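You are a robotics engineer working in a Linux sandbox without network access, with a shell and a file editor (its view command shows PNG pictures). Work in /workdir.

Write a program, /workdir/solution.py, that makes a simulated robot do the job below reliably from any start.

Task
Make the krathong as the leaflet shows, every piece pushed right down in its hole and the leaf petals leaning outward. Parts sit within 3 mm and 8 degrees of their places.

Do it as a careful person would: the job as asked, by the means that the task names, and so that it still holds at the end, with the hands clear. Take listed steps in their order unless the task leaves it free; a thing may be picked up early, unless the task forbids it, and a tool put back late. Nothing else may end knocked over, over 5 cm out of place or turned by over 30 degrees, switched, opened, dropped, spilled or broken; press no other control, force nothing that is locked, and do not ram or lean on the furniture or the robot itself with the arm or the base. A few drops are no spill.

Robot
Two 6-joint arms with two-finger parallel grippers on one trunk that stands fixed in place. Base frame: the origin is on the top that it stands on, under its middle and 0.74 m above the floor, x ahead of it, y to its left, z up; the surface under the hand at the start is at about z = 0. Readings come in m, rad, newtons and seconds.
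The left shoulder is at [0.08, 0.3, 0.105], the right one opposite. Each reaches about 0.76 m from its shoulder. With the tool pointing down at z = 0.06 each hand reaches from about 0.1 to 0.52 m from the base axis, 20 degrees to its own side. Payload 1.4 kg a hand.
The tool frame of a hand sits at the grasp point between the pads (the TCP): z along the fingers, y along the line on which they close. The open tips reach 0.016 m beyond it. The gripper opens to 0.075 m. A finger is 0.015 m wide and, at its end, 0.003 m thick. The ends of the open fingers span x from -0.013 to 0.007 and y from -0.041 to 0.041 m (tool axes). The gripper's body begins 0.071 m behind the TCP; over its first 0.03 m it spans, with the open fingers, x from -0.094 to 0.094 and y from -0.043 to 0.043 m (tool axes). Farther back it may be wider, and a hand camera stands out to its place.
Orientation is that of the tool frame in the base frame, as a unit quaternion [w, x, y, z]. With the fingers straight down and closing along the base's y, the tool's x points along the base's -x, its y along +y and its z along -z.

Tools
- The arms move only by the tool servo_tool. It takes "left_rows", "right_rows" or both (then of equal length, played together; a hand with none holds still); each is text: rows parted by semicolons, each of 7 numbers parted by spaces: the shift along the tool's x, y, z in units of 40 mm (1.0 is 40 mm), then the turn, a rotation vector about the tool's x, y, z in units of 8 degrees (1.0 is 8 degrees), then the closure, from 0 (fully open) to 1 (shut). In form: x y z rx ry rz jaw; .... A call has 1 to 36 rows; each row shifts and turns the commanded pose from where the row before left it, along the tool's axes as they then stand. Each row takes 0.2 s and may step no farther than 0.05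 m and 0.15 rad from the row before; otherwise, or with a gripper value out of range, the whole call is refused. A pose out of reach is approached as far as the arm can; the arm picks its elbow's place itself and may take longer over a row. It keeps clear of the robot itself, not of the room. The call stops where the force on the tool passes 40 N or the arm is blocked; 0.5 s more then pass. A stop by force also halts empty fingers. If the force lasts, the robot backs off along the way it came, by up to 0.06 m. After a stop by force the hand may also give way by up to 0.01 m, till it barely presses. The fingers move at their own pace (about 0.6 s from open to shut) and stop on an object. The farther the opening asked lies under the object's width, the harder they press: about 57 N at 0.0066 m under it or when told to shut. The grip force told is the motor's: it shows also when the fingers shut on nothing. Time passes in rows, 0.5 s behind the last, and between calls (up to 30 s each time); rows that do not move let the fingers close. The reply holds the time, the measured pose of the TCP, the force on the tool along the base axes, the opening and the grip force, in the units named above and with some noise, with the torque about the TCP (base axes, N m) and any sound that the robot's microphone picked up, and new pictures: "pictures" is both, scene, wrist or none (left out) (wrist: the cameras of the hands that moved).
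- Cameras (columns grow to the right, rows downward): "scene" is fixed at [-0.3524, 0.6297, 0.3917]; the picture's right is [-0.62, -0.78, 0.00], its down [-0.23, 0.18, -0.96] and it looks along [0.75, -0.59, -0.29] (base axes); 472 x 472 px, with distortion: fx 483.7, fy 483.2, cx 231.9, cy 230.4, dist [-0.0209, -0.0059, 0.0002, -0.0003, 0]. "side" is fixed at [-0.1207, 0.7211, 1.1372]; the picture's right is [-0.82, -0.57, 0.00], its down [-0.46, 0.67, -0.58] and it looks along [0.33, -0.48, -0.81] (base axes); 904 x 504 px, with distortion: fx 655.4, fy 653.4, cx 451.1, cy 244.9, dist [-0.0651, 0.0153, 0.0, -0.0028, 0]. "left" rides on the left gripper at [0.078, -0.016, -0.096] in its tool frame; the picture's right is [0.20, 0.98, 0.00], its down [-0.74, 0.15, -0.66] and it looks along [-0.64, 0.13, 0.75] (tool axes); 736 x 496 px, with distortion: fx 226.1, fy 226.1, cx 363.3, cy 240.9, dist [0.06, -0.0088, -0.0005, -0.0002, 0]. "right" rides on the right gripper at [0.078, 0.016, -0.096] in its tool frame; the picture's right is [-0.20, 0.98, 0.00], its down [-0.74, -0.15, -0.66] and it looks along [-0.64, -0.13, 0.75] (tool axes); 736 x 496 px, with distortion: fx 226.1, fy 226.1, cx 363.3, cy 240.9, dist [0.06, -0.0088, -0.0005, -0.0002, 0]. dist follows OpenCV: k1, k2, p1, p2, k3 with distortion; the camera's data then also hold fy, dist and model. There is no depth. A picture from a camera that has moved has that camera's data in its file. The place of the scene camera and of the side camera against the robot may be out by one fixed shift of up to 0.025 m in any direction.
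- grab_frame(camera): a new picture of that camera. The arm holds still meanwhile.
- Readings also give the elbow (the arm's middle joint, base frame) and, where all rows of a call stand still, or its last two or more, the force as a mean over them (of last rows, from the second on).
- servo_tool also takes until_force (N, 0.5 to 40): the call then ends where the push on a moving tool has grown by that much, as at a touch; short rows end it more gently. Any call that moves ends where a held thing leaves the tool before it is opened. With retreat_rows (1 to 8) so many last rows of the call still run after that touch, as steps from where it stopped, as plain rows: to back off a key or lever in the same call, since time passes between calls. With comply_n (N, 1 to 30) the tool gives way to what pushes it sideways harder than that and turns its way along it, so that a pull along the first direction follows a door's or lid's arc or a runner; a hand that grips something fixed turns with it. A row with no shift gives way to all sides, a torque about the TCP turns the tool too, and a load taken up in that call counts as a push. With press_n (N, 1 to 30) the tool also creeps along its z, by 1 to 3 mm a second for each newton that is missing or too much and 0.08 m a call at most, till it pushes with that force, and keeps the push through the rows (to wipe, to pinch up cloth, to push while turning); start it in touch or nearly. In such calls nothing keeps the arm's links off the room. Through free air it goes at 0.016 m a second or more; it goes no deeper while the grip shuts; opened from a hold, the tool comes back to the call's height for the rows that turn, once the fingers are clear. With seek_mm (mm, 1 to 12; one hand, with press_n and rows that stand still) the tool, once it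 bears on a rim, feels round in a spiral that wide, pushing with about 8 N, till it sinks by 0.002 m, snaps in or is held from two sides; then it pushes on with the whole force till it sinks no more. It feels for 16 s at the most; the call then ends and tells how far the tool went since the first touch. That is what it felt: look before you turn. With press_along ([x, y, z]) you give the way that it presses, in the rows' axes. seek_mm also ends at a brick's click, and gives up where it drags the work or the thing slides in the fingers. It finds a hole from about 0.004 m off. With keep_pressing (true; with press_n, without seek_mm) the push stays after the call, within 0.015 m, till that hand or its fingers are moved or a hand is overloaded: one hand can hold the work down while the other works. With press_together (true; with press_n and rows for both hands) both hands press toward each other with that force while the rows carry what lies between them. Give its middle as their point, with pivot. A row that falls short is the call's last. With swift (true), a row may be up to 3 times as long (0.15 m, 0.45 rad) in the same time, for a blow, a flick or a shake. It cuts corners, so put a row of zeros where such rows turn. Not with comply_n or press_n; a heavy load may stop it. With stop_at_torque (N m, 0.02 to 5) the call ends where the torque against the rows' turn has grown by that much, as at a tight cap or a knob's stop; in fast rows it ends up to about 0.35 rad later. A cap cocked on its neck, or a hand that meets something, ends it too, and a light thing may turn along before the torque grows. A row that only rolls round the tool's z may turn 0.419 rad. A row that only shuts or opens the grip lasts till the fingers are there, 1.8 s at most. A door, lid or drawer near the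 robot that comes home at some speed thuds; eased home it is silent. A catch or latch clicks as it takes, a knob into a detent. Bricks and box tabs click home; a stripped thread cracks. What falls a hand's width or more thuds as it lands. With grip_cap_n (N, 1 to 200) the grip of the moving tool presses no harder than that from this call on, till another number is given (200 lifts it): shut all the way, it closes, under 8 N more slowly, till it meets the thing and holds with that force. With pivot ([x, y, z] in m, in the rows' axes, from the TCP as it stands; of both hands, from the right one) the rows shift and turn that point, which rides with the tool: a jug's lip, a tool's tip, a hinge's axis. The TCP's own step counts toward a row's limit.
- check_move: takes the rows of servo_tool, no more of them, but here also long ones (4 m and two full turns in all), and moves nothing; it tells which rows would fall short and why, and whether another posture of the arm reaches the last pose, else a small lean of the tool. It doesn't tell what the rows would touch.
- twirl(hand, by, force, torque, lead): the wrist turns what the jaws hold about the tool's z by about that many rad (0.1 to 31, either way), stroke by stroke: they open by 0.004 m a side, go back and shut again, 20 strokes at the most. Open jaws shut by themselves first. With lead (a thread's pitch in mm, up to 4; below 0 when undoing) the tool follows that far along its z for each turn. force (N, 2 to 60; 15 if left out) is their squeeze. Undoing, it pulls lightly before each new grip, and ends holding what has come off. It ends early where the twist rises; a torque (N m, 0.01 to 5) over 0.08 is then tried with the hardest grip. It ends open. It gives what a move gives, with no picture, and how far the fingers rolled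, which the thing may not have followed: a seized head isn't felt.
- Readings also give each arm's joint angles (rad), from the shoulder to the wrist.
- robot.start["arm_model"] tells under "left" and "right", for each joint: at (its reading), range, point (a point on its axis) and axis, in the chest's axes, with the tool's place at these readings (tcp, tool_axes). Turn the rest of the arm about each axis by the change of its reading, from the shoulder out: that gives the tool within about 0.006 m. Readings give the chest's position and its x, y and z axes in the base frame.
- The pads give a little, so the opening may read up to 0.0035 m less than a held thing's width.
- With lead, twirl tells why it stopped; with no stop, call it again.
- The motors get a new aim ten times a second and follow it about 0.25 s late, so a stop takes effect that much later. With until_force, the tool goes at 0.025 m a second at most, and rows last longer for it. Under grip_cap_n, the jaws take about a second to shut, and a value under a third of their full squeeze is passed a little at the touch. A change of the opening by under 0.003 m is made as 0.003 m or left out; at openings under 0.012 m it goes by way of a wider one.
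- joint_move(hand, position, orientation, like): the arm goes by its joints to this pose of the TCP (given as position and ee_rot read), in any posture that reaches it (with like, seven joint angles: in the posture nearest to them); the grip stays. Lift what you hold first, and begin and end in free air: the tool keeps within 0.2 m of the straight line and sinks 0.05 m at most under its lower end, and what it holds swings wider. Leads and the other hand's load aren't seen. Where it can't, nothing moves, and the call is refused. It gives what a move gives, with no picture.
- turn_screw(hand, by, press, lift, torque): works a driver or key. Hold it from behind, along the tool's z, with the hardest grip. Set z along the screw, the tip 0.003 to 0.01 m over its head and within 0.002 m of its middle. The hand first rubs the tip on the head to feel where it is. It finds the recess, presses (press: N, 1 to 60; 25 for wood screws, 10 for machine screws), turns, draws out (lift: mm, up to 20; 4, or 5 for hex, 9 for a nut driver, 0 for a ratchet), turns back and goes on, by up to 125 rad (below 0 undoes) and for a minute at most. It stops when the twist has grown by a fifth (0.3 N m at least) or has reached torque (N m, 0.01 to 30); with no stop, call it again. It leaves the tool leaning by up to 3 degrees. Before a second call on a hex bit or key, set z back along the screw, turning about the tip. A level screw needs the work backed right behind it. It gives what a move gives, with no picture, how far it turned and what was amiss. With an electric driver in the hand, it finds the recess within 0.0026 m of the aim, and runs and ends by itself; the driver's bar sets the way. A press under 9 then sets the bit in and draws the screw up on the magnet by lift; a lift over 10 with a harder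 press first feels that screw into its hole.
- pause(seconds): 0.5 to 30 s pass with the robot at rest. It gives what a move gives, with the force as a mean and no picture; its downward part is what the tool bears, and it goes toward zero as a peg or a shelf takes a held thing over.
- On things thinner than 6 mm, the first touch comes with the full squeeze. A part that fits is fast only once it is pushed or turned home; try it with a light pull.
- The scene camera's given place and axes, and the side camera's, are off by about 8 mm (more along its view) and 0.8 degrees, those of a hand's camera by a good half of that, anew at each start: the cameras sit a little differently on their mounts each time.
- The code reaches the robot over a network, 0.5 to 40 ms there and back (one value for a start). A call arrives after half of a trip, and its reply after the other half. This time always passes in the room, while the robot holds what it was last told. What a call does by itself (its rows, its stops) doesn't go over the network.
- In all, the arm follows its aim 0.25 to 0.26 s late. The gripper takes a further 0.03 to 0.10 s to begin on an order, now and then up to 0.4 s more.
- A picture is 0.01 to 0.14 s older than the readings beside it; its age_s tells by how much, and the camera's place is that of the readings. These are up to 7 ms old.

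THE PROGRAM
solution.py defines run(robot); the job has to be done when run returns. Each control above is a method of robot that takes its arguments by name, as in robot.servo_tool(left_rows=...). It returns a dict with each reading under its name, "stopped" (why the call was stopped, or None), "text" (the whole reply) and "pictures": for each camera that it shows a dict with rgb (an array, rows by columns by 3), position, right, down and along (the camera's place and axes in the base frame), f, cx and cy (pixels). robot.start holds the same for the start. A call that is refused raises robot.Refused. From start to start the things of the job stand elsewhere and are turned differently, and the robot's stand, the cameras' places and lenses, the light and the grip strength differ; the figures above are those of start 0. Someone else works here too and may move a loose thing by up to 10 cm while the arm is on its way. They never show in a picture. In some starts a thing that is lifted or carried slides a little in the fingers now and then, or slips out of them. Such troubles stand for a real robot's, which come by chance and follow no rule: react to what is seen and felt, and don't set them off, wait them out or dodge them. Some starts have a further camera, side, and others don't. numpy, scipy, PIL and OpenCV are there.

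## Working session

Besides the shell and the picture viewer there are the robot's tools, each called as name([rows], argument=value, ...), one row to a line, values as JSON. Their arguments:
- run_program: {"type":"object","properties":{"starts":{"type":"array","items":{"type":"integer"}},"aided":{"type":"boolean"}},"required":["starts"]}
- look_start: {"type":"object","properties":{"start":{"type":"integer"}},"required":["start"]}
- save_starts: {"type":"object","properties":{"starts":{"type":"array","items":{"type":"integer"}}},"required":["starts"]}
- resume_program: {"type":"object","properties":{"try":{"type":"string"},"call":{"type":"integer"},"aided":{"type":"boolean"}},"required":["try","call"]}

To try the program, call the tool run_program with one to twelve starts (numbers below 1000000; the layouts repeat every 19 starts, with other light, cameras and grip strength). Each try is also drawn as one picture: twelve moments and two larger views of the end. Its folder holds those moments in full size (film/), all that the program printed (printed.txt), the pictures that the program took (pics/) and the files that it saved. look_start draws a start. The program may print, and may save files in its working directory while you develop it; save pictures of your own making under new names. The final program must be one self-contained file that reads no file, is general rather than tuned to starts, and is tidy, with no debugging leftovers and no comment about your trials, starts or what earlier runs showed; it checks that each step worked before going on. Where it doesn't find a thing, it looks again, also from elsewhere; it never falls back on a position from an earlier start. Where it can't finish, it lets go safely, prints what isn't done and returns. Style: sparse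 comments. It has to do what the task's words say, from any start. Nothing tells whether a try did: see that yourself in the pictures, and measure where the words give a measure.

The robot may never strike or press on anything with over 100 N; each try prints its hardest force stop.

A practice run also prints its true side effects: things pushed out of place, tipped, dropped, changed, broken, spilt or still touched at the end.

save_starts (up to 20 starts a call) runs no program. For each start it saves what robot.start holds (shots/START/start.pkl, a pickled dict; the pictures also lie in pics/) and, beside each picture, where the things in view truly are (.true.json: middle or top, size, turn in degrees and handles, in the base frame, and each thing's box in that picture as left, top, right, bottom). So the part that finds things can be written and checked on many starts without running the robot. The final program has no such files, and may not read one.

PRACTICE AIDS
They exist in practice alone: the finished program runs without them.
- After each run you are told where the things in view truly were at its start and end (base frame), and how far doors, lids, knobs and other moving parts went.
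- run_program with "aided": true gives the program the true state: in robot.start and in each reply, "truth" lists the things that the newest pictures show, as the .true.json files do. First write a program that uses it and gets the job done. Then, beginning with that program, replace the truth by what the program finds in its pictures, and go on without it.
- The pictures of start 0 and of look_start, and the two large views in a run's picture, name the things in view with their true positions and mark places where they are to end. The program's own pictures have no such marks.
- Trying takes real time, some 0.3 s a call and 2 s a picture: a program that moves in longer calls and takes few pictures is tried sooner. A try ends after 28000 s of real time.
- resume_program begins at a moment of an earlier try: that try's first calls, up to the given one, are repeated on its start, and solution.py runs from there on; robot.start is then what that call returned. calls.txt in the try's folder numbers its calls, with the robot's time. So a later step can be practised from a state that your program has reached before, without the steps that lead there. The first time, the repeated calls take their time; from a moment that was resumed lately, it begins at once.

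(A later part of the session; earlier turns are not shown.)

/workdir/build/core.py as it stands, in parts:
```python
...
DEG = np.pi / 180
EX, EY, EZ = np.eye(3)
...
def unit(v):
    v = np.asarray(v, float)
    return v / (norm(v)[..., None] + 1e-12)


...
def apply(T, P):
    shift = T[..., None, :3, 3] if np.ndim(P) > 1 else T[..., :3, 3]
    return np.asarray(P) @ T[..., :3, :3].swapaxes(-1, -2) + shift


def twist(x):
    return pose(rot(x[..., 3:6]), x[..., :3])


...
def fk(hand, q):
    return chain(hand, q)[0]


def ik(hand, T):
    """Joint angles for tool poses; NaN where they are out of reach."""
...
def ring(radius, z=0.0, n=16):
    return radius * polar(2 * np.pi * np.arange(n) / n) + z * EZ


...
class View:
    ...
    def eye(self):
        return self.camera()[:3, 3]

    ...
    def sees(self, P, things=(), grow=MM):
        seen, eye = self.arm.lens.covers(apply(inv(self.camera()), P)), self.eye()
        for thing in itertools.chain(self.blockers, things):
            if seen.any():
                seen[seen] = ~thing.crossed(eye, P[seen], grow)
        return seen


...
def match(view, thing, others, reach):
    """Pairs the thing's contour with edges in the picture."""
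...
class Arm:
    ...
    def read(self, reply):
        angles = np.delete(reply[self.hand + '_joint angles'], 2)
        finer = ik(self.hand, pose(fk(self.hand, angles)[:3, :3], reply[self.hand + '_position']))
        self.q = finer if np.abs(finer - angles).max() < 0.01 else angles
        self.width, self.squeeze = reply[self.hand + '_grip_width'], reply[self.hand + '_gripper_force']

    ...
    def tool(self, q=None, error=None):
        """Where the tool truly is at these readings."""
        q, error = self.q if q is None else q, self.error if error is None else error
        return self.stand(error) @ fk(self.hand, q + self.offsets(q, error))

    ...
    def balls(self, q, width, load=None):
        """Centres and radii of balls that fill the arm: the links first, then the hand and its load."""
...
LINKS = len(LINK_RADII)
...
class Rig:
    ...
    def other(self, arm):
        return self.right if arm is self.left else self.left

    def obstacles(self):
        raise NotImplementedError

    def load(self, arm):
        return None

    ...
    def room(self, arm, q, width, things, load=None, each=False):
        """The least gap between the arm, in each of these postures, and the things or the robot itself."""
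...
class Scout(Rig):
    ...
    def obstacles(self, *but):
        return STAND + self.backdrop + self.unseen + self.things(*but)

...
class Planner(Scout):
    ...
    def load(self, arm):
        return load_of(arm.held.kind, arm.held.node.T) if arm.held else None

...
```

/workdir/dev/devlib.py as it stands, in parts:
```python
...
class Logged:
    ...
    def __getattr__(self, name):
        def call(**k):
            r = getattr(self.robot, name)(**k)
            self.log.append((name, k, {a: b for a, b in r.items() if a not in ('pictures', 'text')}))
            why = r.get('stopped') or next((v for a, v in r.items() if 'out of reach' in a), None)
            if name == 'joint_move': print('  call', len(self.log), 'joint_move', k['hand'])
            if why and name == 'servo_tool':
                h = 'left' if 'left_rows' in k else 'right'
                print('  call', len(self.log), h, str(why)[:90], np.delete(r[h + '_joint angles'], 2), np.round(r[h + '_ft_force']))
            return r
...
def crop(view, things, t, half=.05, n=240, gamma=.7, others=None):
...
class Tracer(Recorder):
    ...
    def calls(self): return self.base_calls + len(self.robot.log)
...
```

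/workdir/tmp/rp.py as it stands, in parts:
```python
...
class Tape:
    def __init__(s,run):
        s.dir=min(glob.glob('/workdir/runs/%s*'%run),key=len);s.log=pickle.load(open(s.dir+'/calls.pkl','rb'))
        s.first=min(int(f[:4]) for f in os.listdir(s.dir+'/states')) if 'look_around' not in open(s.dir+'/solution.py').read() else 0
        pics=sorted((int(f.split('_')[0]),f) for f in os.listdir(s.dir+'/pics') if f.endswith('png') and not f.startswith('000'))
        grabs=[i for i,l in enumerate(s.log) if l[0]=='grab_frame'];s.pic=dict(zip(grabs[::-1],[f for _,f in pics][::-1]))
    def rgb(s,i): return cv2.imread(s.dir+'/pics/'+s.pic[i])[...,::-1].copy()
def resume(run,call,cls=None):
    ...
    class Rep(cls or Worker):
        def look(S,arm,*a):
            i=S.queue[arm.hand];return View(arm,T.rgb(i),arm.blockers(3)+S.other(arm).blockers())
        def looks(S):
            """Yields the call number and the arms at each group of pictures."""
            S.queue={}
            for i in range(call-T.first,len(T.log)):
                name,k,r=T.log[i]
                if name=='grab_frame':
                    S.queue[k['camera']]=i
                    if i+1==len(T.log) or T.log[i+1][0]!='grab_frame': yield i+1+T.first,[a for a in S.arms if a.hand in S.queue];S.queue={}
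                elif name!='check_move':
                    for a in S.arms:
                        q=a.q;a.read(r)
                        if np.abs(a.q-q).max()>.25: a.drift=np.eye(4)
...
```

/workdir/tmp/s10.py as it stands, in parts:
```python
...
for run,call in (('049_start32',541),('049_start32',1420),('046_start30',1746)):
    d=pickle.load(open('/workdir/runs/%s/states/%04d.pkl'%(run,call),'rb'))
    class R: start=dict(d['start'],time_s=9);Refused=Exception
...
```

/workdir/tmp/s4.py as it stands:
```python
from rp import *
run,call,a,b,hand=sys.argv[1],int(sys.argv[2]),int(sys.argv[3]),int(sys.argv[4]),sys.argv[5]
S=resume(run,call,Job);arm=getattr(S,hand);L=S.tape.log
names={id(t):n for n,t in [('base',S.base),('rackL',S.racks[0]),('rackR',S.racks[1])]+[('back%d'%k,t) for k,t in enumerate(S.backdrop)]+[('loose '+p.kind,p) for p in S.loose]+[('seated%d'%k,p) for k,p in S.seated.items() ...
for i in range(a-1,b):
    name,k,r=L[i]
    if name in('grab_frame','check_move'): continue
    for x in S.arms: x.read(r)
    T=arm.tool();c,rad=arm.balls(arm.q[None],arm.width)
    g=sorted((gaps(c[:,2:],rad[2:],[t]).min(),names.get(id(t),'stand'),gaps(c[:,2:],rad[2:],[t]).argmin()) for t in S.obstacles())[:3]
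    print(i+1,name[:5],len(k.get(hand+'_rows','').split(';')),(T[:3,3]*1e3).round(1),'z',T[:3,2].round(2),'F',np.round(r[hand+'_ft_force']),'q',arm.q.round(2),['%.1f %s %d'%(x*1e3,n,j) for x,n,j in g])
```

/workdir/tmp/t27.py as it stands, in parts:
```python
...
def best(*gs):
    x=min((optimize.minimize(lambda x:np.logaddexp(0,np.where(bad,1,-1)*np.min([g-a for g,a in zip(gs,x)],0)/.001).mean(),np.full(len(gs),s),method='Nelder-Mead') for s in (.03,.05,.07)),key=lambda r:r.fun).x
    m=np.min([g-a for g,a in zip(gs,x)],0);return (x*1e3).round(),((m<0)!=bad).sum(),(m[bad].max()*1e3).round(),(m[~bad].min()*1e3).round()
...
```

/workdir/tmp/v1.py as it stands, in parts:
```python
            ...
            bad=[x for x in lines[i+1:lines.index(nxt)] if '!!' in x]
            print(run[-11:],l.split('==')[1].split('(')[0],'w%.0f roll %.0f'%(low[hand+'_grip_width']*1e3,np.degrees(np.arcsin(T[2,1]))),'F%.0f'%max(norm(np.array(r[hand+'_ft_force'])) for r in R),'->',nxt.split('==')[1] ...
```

```bash
cd /workdir/tmp && cat > w2.py <<'E'
from rp import *
run,call,n=sys.argv[1],int(sys.argv[2]),int(sys.argv[3])
S=resume(run,call,Job);L=S.tape.log
for i in range(call,n+2):
    name,k,r=L[i]
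    if name in('grab_frame','check_move'): continue
    if i+1==n:
        h='left' if 'left_rows' in k else 'right';arm=getattr(S,h);o=S.other(arm)
        T=fk(h,arm.q);oc,orad=o.balls(o.q[None],o.width)
        for j,row in enumerate(k[h+'_rows'].split(';')):
            T=T@twist(np.array(row.split(),float)[:6]*np.repeat([.04,8*DEG],3));q=ik(h,T)
            c,rad=arm.balls(q[None],arm.width);D=cdist(c[0],oc[0])-rad[:,None]-orad;a,b=np.unravel_index(D.argmin(),D.shape)
            print(j+1,(T[:3,3]*1e3).round(),'arms %.0f'%(D.min()*1e3),a,b,'room %.0f'%(1e3*S.room(arm,q[None],arm.width,S.obstacles())[0]))
    for x in S.arms: x.read(r)
    print(i+1,name,[(x.hand,(x.tool()[:3,3]*1e3).round(1),np.round(r[x.hand+'_ft_force']),x.q.round(3)) for x in S.arms],{a:b for a,b in r.items() if a not in L[call-1][2]})
print(LINKS)
E
python w2.py 052_start59 1447 1454 | cut -c1-330; cd ..; grep -h "arm was blocked" runs/0[45]*_start*/log.txt | grep SETBACK | cut -c1-200
```

```text
1449 servo_tool [('left', array([258.7, 158.9, 178.4]), array([ 0., -1., -0.]), array([-0.01, -0.04,  2.  ,  1.3 ,  0.67,  0.61])), ('right', array([ 297.2, -293.2,  267.8]), array([0., 0., 2.]), array([-0.01, -0.35,  1.58,  1.32,  1.57, -0.01]))] {"right joints allow a turn about the tool's z of": [2.269, -2.269]}
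1451 servo_tool [('left', array([403.8, -33.1,  92. ]), array([-2.,  2., -2.]), array([0.57, 0.86, 0.82, 1.4 , 1.19, 1.57])), ('right', array([ 297.2, -293.3,  267.8]), array([ 0., -0.,  1.]), array([-0.01, -0.35,  1.58,  1.32,  1.57, -0.01]))] {}
1 [ 305. -303.  303.] arms 204 18 195 room 35
2 [ 310. -303.  340.] arms 216 21 195 room 35
3 [ 312. -303.  377.] arms 233 21 195 room 35
4 [ 309. -303.  414.] arms 256 21 195 room 35
5 [ 301. -303.  451.] arms 282 21 195 room 35
6 [ 316. -285.  449.] arms 265 21 195 room 35
7 [ 335. -257.  433.] arms 231 21 195 room 35
8 [ 348. -226.  416.] arms 196 21 195 room 35
9 [ 356. -194.  399.] arms 163 21 195 room 35
10 [ 359. -161.  382.] arms 131 21 195 room 35
11 [ 357. -128.  365.] arms 104 21 195 room 35
12 [350. -96. 347.] arms 86 21 195 room 35
13 [339. -65. 330.] arms 74 89 195 room 35
14 [325. -35. 312.] arms 76 89 195 room 35
15 [307.  -8. 295.] arms 59 80 8 room 35
16 [298.   8. 274.] arms 43 80 8 room 35
17 [300.  12. 256.] arms 36 80 8 room 35
18 [300.  14. 243.] arms 31 80 7 room 35
19 [301.  16. 231.] arms 28 80 7 room 35
20 [301.  17. 219.] arms 27 80 7 room 35
21 [301.  17. 206.] arms 28 80 7 room 35
22 [301.  16. 190.] arms 33 80 7 room 35
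23 [299.  14. 167.] arms 43 154 16 room 35
24 [297.  10. 141.] arms 57 154 6 room 35
25 [295.   6. 127.] arms 60 17 7 room 31
26 [295.   6. 127.] arms 60 17 7 room 31
27 [295.   6. 127.] arms 60 17 7 room 31
1454 servo_tool [('left', array([404.7, -33.3,  92.5]), array([ 1., -0., -0.]), array([0.57, 0.86, 0.82, 1.39, 1.19, 1.57])), ('right', array([300. ,  -1.8, 286.6]), array([-0., -0., -0.]), array([ 1.05,  0.03,  1.31,  1.04,  1.95, -0.16]))] {"right joints allow a turn about the tool's z of": [2.269, -1.92], 'stops so far': 1, '
1455 joint_move [('left', array([404.8, -33.1,  92.5]), array([ 2., -2.,  1.]), array([0.57, 0.86, 0.82, 1.39, 1.19, 1.57])), ('right', array([298.7,   1.3, 281.9]), array([-2., -4., -4.]), array([ 1.05,  0.03,  1.32,  1.03,  1.96, -0.15]))] {'stops so far': 1}
18
1455 !! SETBACK stopped in row 17 (left hand): the arm was blocked (hand on something outside); the commanded pose is now the measured one < work_on carry_on set_in set_in locate watch run_through pla
```

```bash
cd /workdir/tmp && python s4.py 052_start59 1447 1449 1462 left | cut -c1-210; python - <<'E'
import pickle
L=pickle.load(open('/workdir/runs/052_start59/calls.pkl','rb'))
for i in (1450,1453): print({k:v for k,v in L[i][2].items() if 'chest' not in k and 'joint' not in k})
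E
```

```text
1449 servo 1 [258.7 158.9 178.4] z [-0.11 -0.79 -0.61] F [ 0. -1. -0.] q [-0.01 -0.04  2.    1.3   0.67  0.61] ['35.0 back0 0', '35.0 back1 0', '35.0 back2 0']
1451 servo 12 [403.8 -33.1  92. ] z [-0.21 -0.3  -0.93] F [-2.  2. -2.] q [0.57 0.86 0.82 1.39 1.19 1.57] ['12.8 seated7 19', '17.3 seated14 87', '28.4 seated3 87']
1454 servo 1 [404.7 -33.3  92.5] z [-0.21 -0.3  -0.93] F [ 1. -0. -0.] q [0.57 0.86 0.82 1.39 1.19 1.57] ['13.7 seated7 19', '16.9 seated14 87', '29.4 seated3 87']
1455 joint 1 [404.8 -33.1  92.5] z [-0.21 -0.3  -0.93] F [ 2. -2.  1.] q [0.57 0.86 0.82 1.39 1.19 1.57] ['13.7 seated7 19', '16.9 seated14 87', '29.5 seated3 87']
1457 servo 7 [422.  -45.1 122.6] z [-0.11 -0.37 -0.92] F [ 7. -4.  2.] q [0.57 0.86 0.69 1.39 1.19 1.57] ['18.2 seated14 87', '35.0 back0 0', '35.0 back1 0']
1459 servo 1 [421.9 -43.  119.9] z [-0.12 -0.36 -0.93] F [ 1. -0. -2.] q [0.57 0.87 0.7  1.39 1.19 1.57] ['19.0 seated14 87', '35.0 back0 0', '35.0 back1 0']
1461 servo 1 [421.9 -42.9 120. ] z [-0.12 -0.36 -0.92] F [ 1. -1.  0.] q [0.57 0.86 0.71 1.39 1.19 1.57] ['19.1 seated14 87', '35.0 back0 0', '35.0 back1 0']
{'stopped': None, 'time_s': 1988.9, 'left_position': [0.4116, -0.0488, 0.0989], 'left_ee_rot': [-0.15, -0.465, 0.864, -0.12], 'left_ft_force': [-2.4, 2.3, -1.7], 'left_mean force': [-4.72, 3.02, -1.66], 'left_moment': [-0.05, -0.02, -0.04], 'left_grip_width': 0.0418, 'left_gripper_force': 2.5, 'left_elbow': [0.2449, 0.1812, 0.2768], 'right_position': [0.2966, -0.3025, 0.2665], 'right_ee_rot': [0.291, 0.0, 0.957, -0.002], 'right_ft_force': [0.3, -0.1, 0.9], 'right_mean force': [0.62, 0.47, 1.28], 'right_moment': [-0.01, 0.02, -0.01], 'right_grip_width': 0.0159, 'right_gripper_force': 0.0, 'right_elbow': [-0.0111, -0.2992, 0.353]}
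{'stopped': 'stopped in row 17 (left hand): the arm was blocked (hand on something outside); the commanded pose is now the measured one', 'time_s': 1994.3, 'left_position': [0.4125, -0.049, 0.0994], 'left_ee_rot': [-0.149, -0.464, 0.865, -0.121], 'left_ft_force': [1.4, -0.3, -0.1], 'left_moment': [0.05, 0.01, 0.02], 'left_grip_width': 0.0418, 'left_gripper_force': 3.1, 'left_elbow': [0.2449, 0.1812, 0.2768], 'right_position': [0.3072, -0.0091, 0.2929], 'right_ee_rot': [0.408, -0.459, 0.789, -0.002], 'right_ft_force': [-0.2, -0.2, -0.5], 'right_moment': [-0.01, -0.04, -0.01], 'right_grip_width': 0.0751, 'right_gripper_force': 0.0, 'right_elbow': [0.073, -0.2771, 0.3691], 'stops so far': 1, 'stopped in row 17 (left hand)': 'the arm was blocked (hand on something outside); the commanded pose is now the measured one'}
```

```bash
cd /workdir && ls runs/052_start20/film | tr '\n' ' '; cd tmp && cat > w3.py <<'E'
# the last views of the finished krathong in each try, plain crops
from rp import *
ims=[]
for s in sys.argv[2:]:
    run='%s_start%s'%(sys.argv[1],s);st=sorted(int(f[:4]) for f in os.listdir('/workdir/runs/%s/states'%run))
    S=resume(run,st[-2],Job);best=None
    for n,arms in S.looks():
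        last=n
    S=resume(run,st[-2],Job)
    for n,arms in S.looks():
        if n<last-22: continue
        for arm in arms:
            v=S.look(arm);c=S.base.T[:3,3]+.03*EZ;pts=np.vstack([apply(S.base.T,ring(.1,.03)),c+.075*EZ])
            score=v.sees(pts).mean()-abs(unit(v.eye()-c)[2]-.62)
            if best is None or score>best[0]: best=score,crop(v,[],c,.125,330)
    cv2.putText(best[1],s,(4,18),0,.7,(255,255,255),2);ims.append(best[1])
while len(ims)%4: ims.append(ims[0]*0)
cv2.imwrite('m.png',np.vstack([np.hstack(ims[k:k+4]) for k in range(0,len(ims),4)]))
print('ok')
E
python w3.py 052 20 59 22 61 44 45 46 49 51 55 71 73
```

```text
00_0s.png 01_59s.png 02_164s.png 03_301s.png 04_473s.png 05_723s.png 06_1098s.png 07_1355s.png 08_1677s.png 09_2067s.png 10_2820s.png 11_3200s.png ok
```

```bash
cd /workdir && sed -n 1,32p build/core.py; echo ...; grep -n "^\s*#" build/core.py | grep -v -- "-----" | awk -F: '$1<1330' | cut -c1-175; python - <<'E'
import ast,re,collections
src=open('/workdir/build/core.py').read();t=ast.parse(src)
words=collections.Counter(re.findall(r'[A-Za-z_]\w*',src))
defs=[n.name for n in ast.walk(t) if isinstance(n,(ast.FunctionDef,ast.ClassDef))]
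for n in t.body:
    if isinstance(n,ast.Assign): defs+=[x.id for y in n.targets for x in ast.walk(y) if isinstance(x,ast.Name)]
    if isinstance(n,(ast.Import,ast.ImportFrom)): defs+=[(a.asname or a.name) for a in n.names]
print('unused',[d for d in defs if words[d]<2 and not d.startswith('__')])
print('io',re.findall(r'\b(?:open\(|pickle|imwrite|imread|truth|sleep)\b.*',src),'prints',re.findall(r'print\(.*',src))
print('longest',max(map(len,src.split('\n'))),'lines',src.count('\n'))
E
```

```text
"""Makes the krathong: finds the pieces with the hand cameras and sets them into the base in the leaflet's order."""
import contextlib
import functools
import itertools
from collections import Counter
from types import SimpleNamespace

import cv2
import numpy as np
from scipy import ndimage, optimize
from scipy.spatial import ConvexHull, cKDTree
from scipy.spatial.distance import cdist
from scipy.spatial.transform import Rotation

MM = 0.001
DEG = np.pi / 180
EX, EY, EZ = np.eye(3)
SIDE = {'left': 1.0, 'right': -1.0}
RNG = np.random.default_rng(0)


class Setback(Exception):
    """A step did not work; the job looks again and goes on."""


# ---------------------------------------------------------------- poses, one or many at a time

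def norm(v):
    return np.linalg.norm(v, axis=-1)


def unit(v):
...
444:# Mixes of red, green and blue that are higher inside a thing of this colour than around it,
445:# and the least step across its edge as a part of the brightness.
451:# A blossom's outline is ragged, so its points count for little.
519:                # A thing may look a little thicker or thinner than it is, which tells nothing of its pose.
538:# Cuts through a finger: z, x of its back, and y of its inner and outer face beyond half the opening.
590:# A hole's frame lies in the base's top, with its y pointing outward.
609:# A piece's frame is that of its hole when it is right down. Parts are given in mm.
639:# A rack's bars: place, length, the kind of each hole, and the holes' spacing.
671:# The trunk's pole and foot, and the arms' plates and feet.
681:# How far the hand may go for a turn of each joint.
684:# What the readings may be out by: joint zeros, the foot's pose, the camera's pose on the hand, and sag.
693:        # Near its present posture: how a picture has corrected the pose, and how far the aim must lead the tool.
695:        # Postures that the robot found too near to its body, and by how much they were misjudged.
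842:        # With its wrist over its foot, an arm can't follow the rows.
1222:# The rack's holes in which an incense stick may stand for a while.
1224:# Points just outside a petal's outline.
unused []
io [] prints ["print('Setback:', why)", "print('Not done: %d of %d %s holes are not filled' % (len(self.free_holes(kind)), COUNTS[kind], kind))", "print('The krathong is made.')"]
longest 138 lines 2742
```

View /workdir/tmp/m.png

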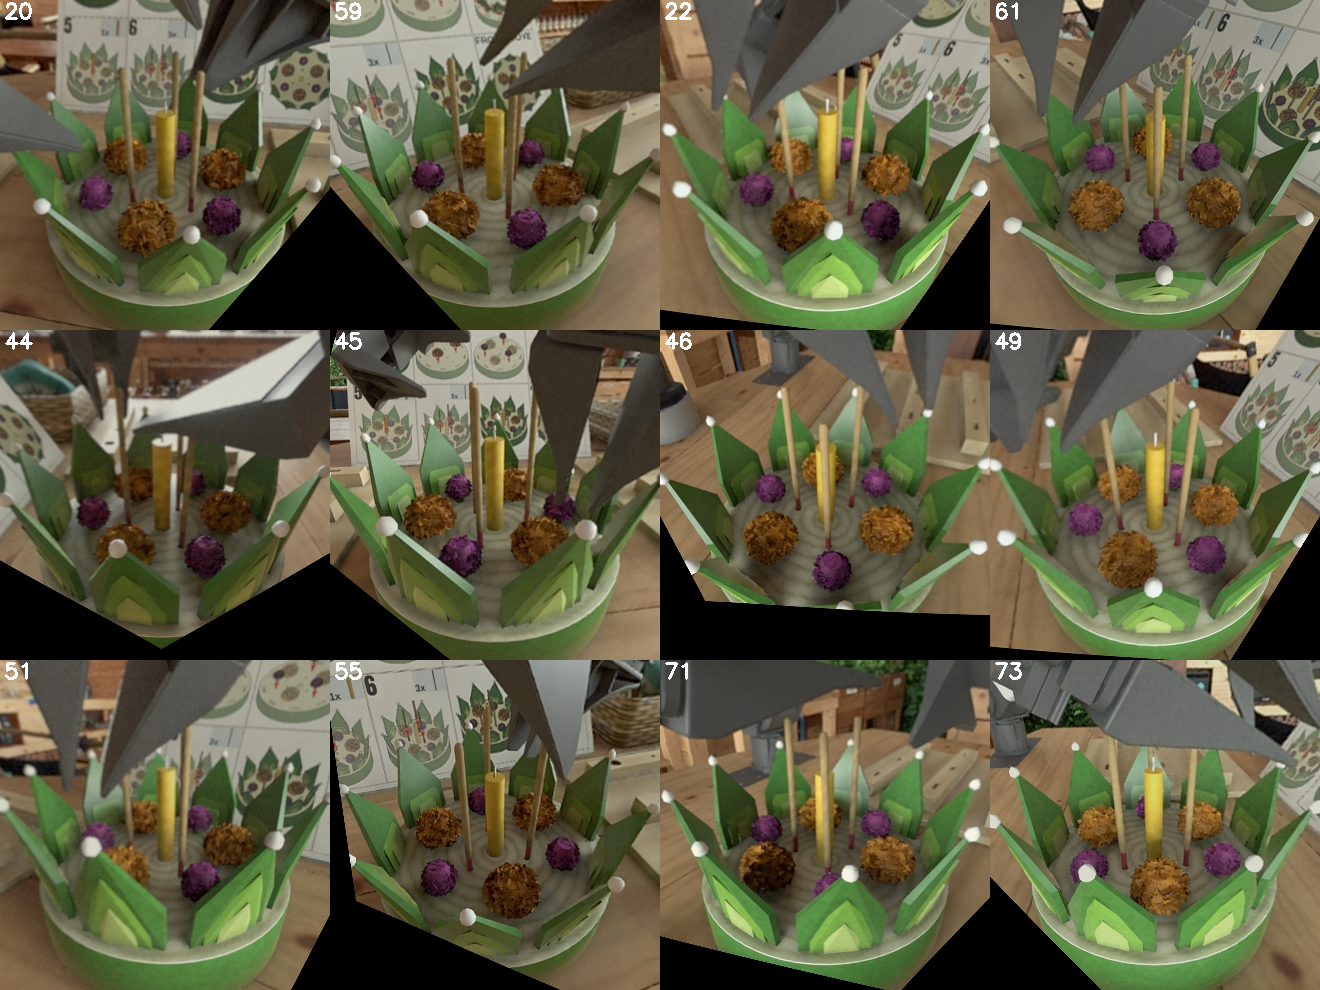

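```bash
cd /workdir && python - <<'E'
import glob,re,numpy as np
rows={}
for f in sorted(glob.glob('runs/05[12]_start*/log.txt')):
    last={}
    for l in open(f):
        m=re.match(r'(\d+)\s+\S*(?:seated|suspect) (\d+) q(\S+) n(\d+) \[(.*?)\|(.*?)\]',l)
        if m and int(m.group(2))>=15: last[int(m.group(2))]=np.r_[float(m.group(3)),np.array(m.group(5).split(),float),np.array(m.group(6).split(),float)]
    for k,v in last.items(): rows.setdefault('candle' if k==15 else 'incense',[]).append(v)
for k,v in rows.items():
    v=np.array(v);print(k,len(v),'q min %.2f'%v[:,0].min(),'z mean %.2f sd %.2f range %.1f %.1f'%(v[:,3].mean(),v[:,3].std(),v[:,3].min(),v[:,3].max()),'side max %.1f'%np.hypot(v[:,1],v[:,2]).max(),'tilt max %.1f'%np.hypot(v[:,4],v[:,5]).max())
E
./mk.sh && cp build/core.py solution.py && python -c "import solution; print(solution.run)" && tail -5 solution.py && cp solution.py final_053.py
```

```text
candle 22 q min 0.73 z mean -0.15 sd 0.17 range -0.5 0.1 side max 0.7 tilt max 0.9
incense 66 q min 0.48 z mean 1.16 sd 0.37 range 0.1 1.8 side max 1.2 tilt max 2.6
<function run at 0x7f695573ee80>
            print('The krathong is made.')


def run(robot):
    Job(robot).make()
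```

run_program(starts=[0], aided=true)

```text
start 0: the program ran to its end; ended at 0 s after 0 calls; force stops 0; side effects: none; picture: runs/053_start0/film.png
truly, at the start (base frame, m): krathong base middle [0.363, 0.012, 0.02], turned -91.0 degrees; marigold flower middle [0.325, -0.245, 0.032], turned -85.0 degrees; marigold flower middle [0.27, -0.305, 0.035], turned -90.0 degrees; marigold flower middle [0.202, -0.343, 0.023], turned 17.0 degrees; globe amaranth flower middle [0.335, -0.129, 0.022], turned -157.0 degrees; globe amaranth flower middle [0.474, -0.338, 0.031], turned -66.0 degrees; globe amaranth flower middle [0.397, -0.434, 0.031], turned -14.0 degrees; folded leaf petal middle [0.141, 0.356, 0.004], turned 114.0 degrees; folded leaf petal middle [0.21, 0.261, 0.013], turned -178.0 degrees; folded leaf petal middle [0.216, 0.162, 0.016], turned -170.0 degrees; folded leaf petal middle [0.339, 0.382, 0.056], turned -87.0 degrees; folded leaf petal middle [0.343, 0.297, 0.056], turned -87.0 degrees; folded leaf petal middle [0.341, 0.155, 0.024], turned -12.0 degrees; folded leaf petal middle [0.424, 0.386, 0.056], turned -87.0 degrees; folded leaf petal middle [0.483, 0.322, 0.012], turned 141.0 degrees; folded leaf petal middle [0.38, 0.185, 0.016], turned -162.0 degrees
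truly, at the end (base frame, m): krathong base middle [0.363, 0.012, 0.02], turned -91.0 degrees; marigold flower middle [0.325, -0.245, 0.032], turned -85.0 degrees; marigold flower middle [0.27, -0.305, 0.035], turned -90.0 degrees; marigold flower middle [0.202, -0.343, 0.023], turned 17.0 degrees; globe amaranth flower middle [0.335, -0.129, 0.022], turned -157.0 degrees; globe amaranth flower middle [0.474, -0.338, 0.031], turned -66.0 degrees; globe amaranth flower middle [0.397, -0.434, 0.031], turned -14.0 degrees; folded leaf petal middle [0.141, 0.356, 0.004], turned 114.0 degrees; folded leaf petal middle [0.21, 0.261, 0.013], turned -178.0 degrees; folded leaf petal middle [0.216, 0.162, 0.016], turned -170.0 degrees; folded leaf petal middle [0.339, 0.382, 0.056], turned -87.0 degrees; folded leaf petal middle [0.343, 0.297, 0.056], turned -87.0 degrees; folded leaf petal middle [0.341, 0.155, 0.024], turned -12.0 degrees; folded leaf petal middle [0.424, 0.386, 0.056], turned -87.0 degrees; folded leaf petal middle [0.483, 0.322, 0.012], turned 141.0 degrees; folded leaf petal middle [0.38, 0.185, 0.016], turned -162.0 degrees
loaded before {'numpy': True, 'scipy.linalg': False, 'cv2': False} cv2 threads 2
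libopenblas-r0-f650aae0.3.3.so 1
libscipy_openblas64_-fdde5778.so 1
libscipy_openblas-68440149.so 1
```

```bash
cd /workdir && cp build/core.py solution.py && cmp solution.py final_053.py && echo restored
```

```text
restored
```

```bash
cd /workdir && sed -i 's/^RNG = np.random.default_rng(0)$/RNG = np.random.default_rng(0)\ncv2.setNumThreads(1)/' prog/a_kin.py && ./mk.sh && cp build/core.py solution.py && python -c "import solution" && diff solution.py final_053.py; cp solution.py final_054.py; rm -rf prog_054; cp -r prog prog_054
```

```text
20d19
< cv2.setNumThreads(1)
```

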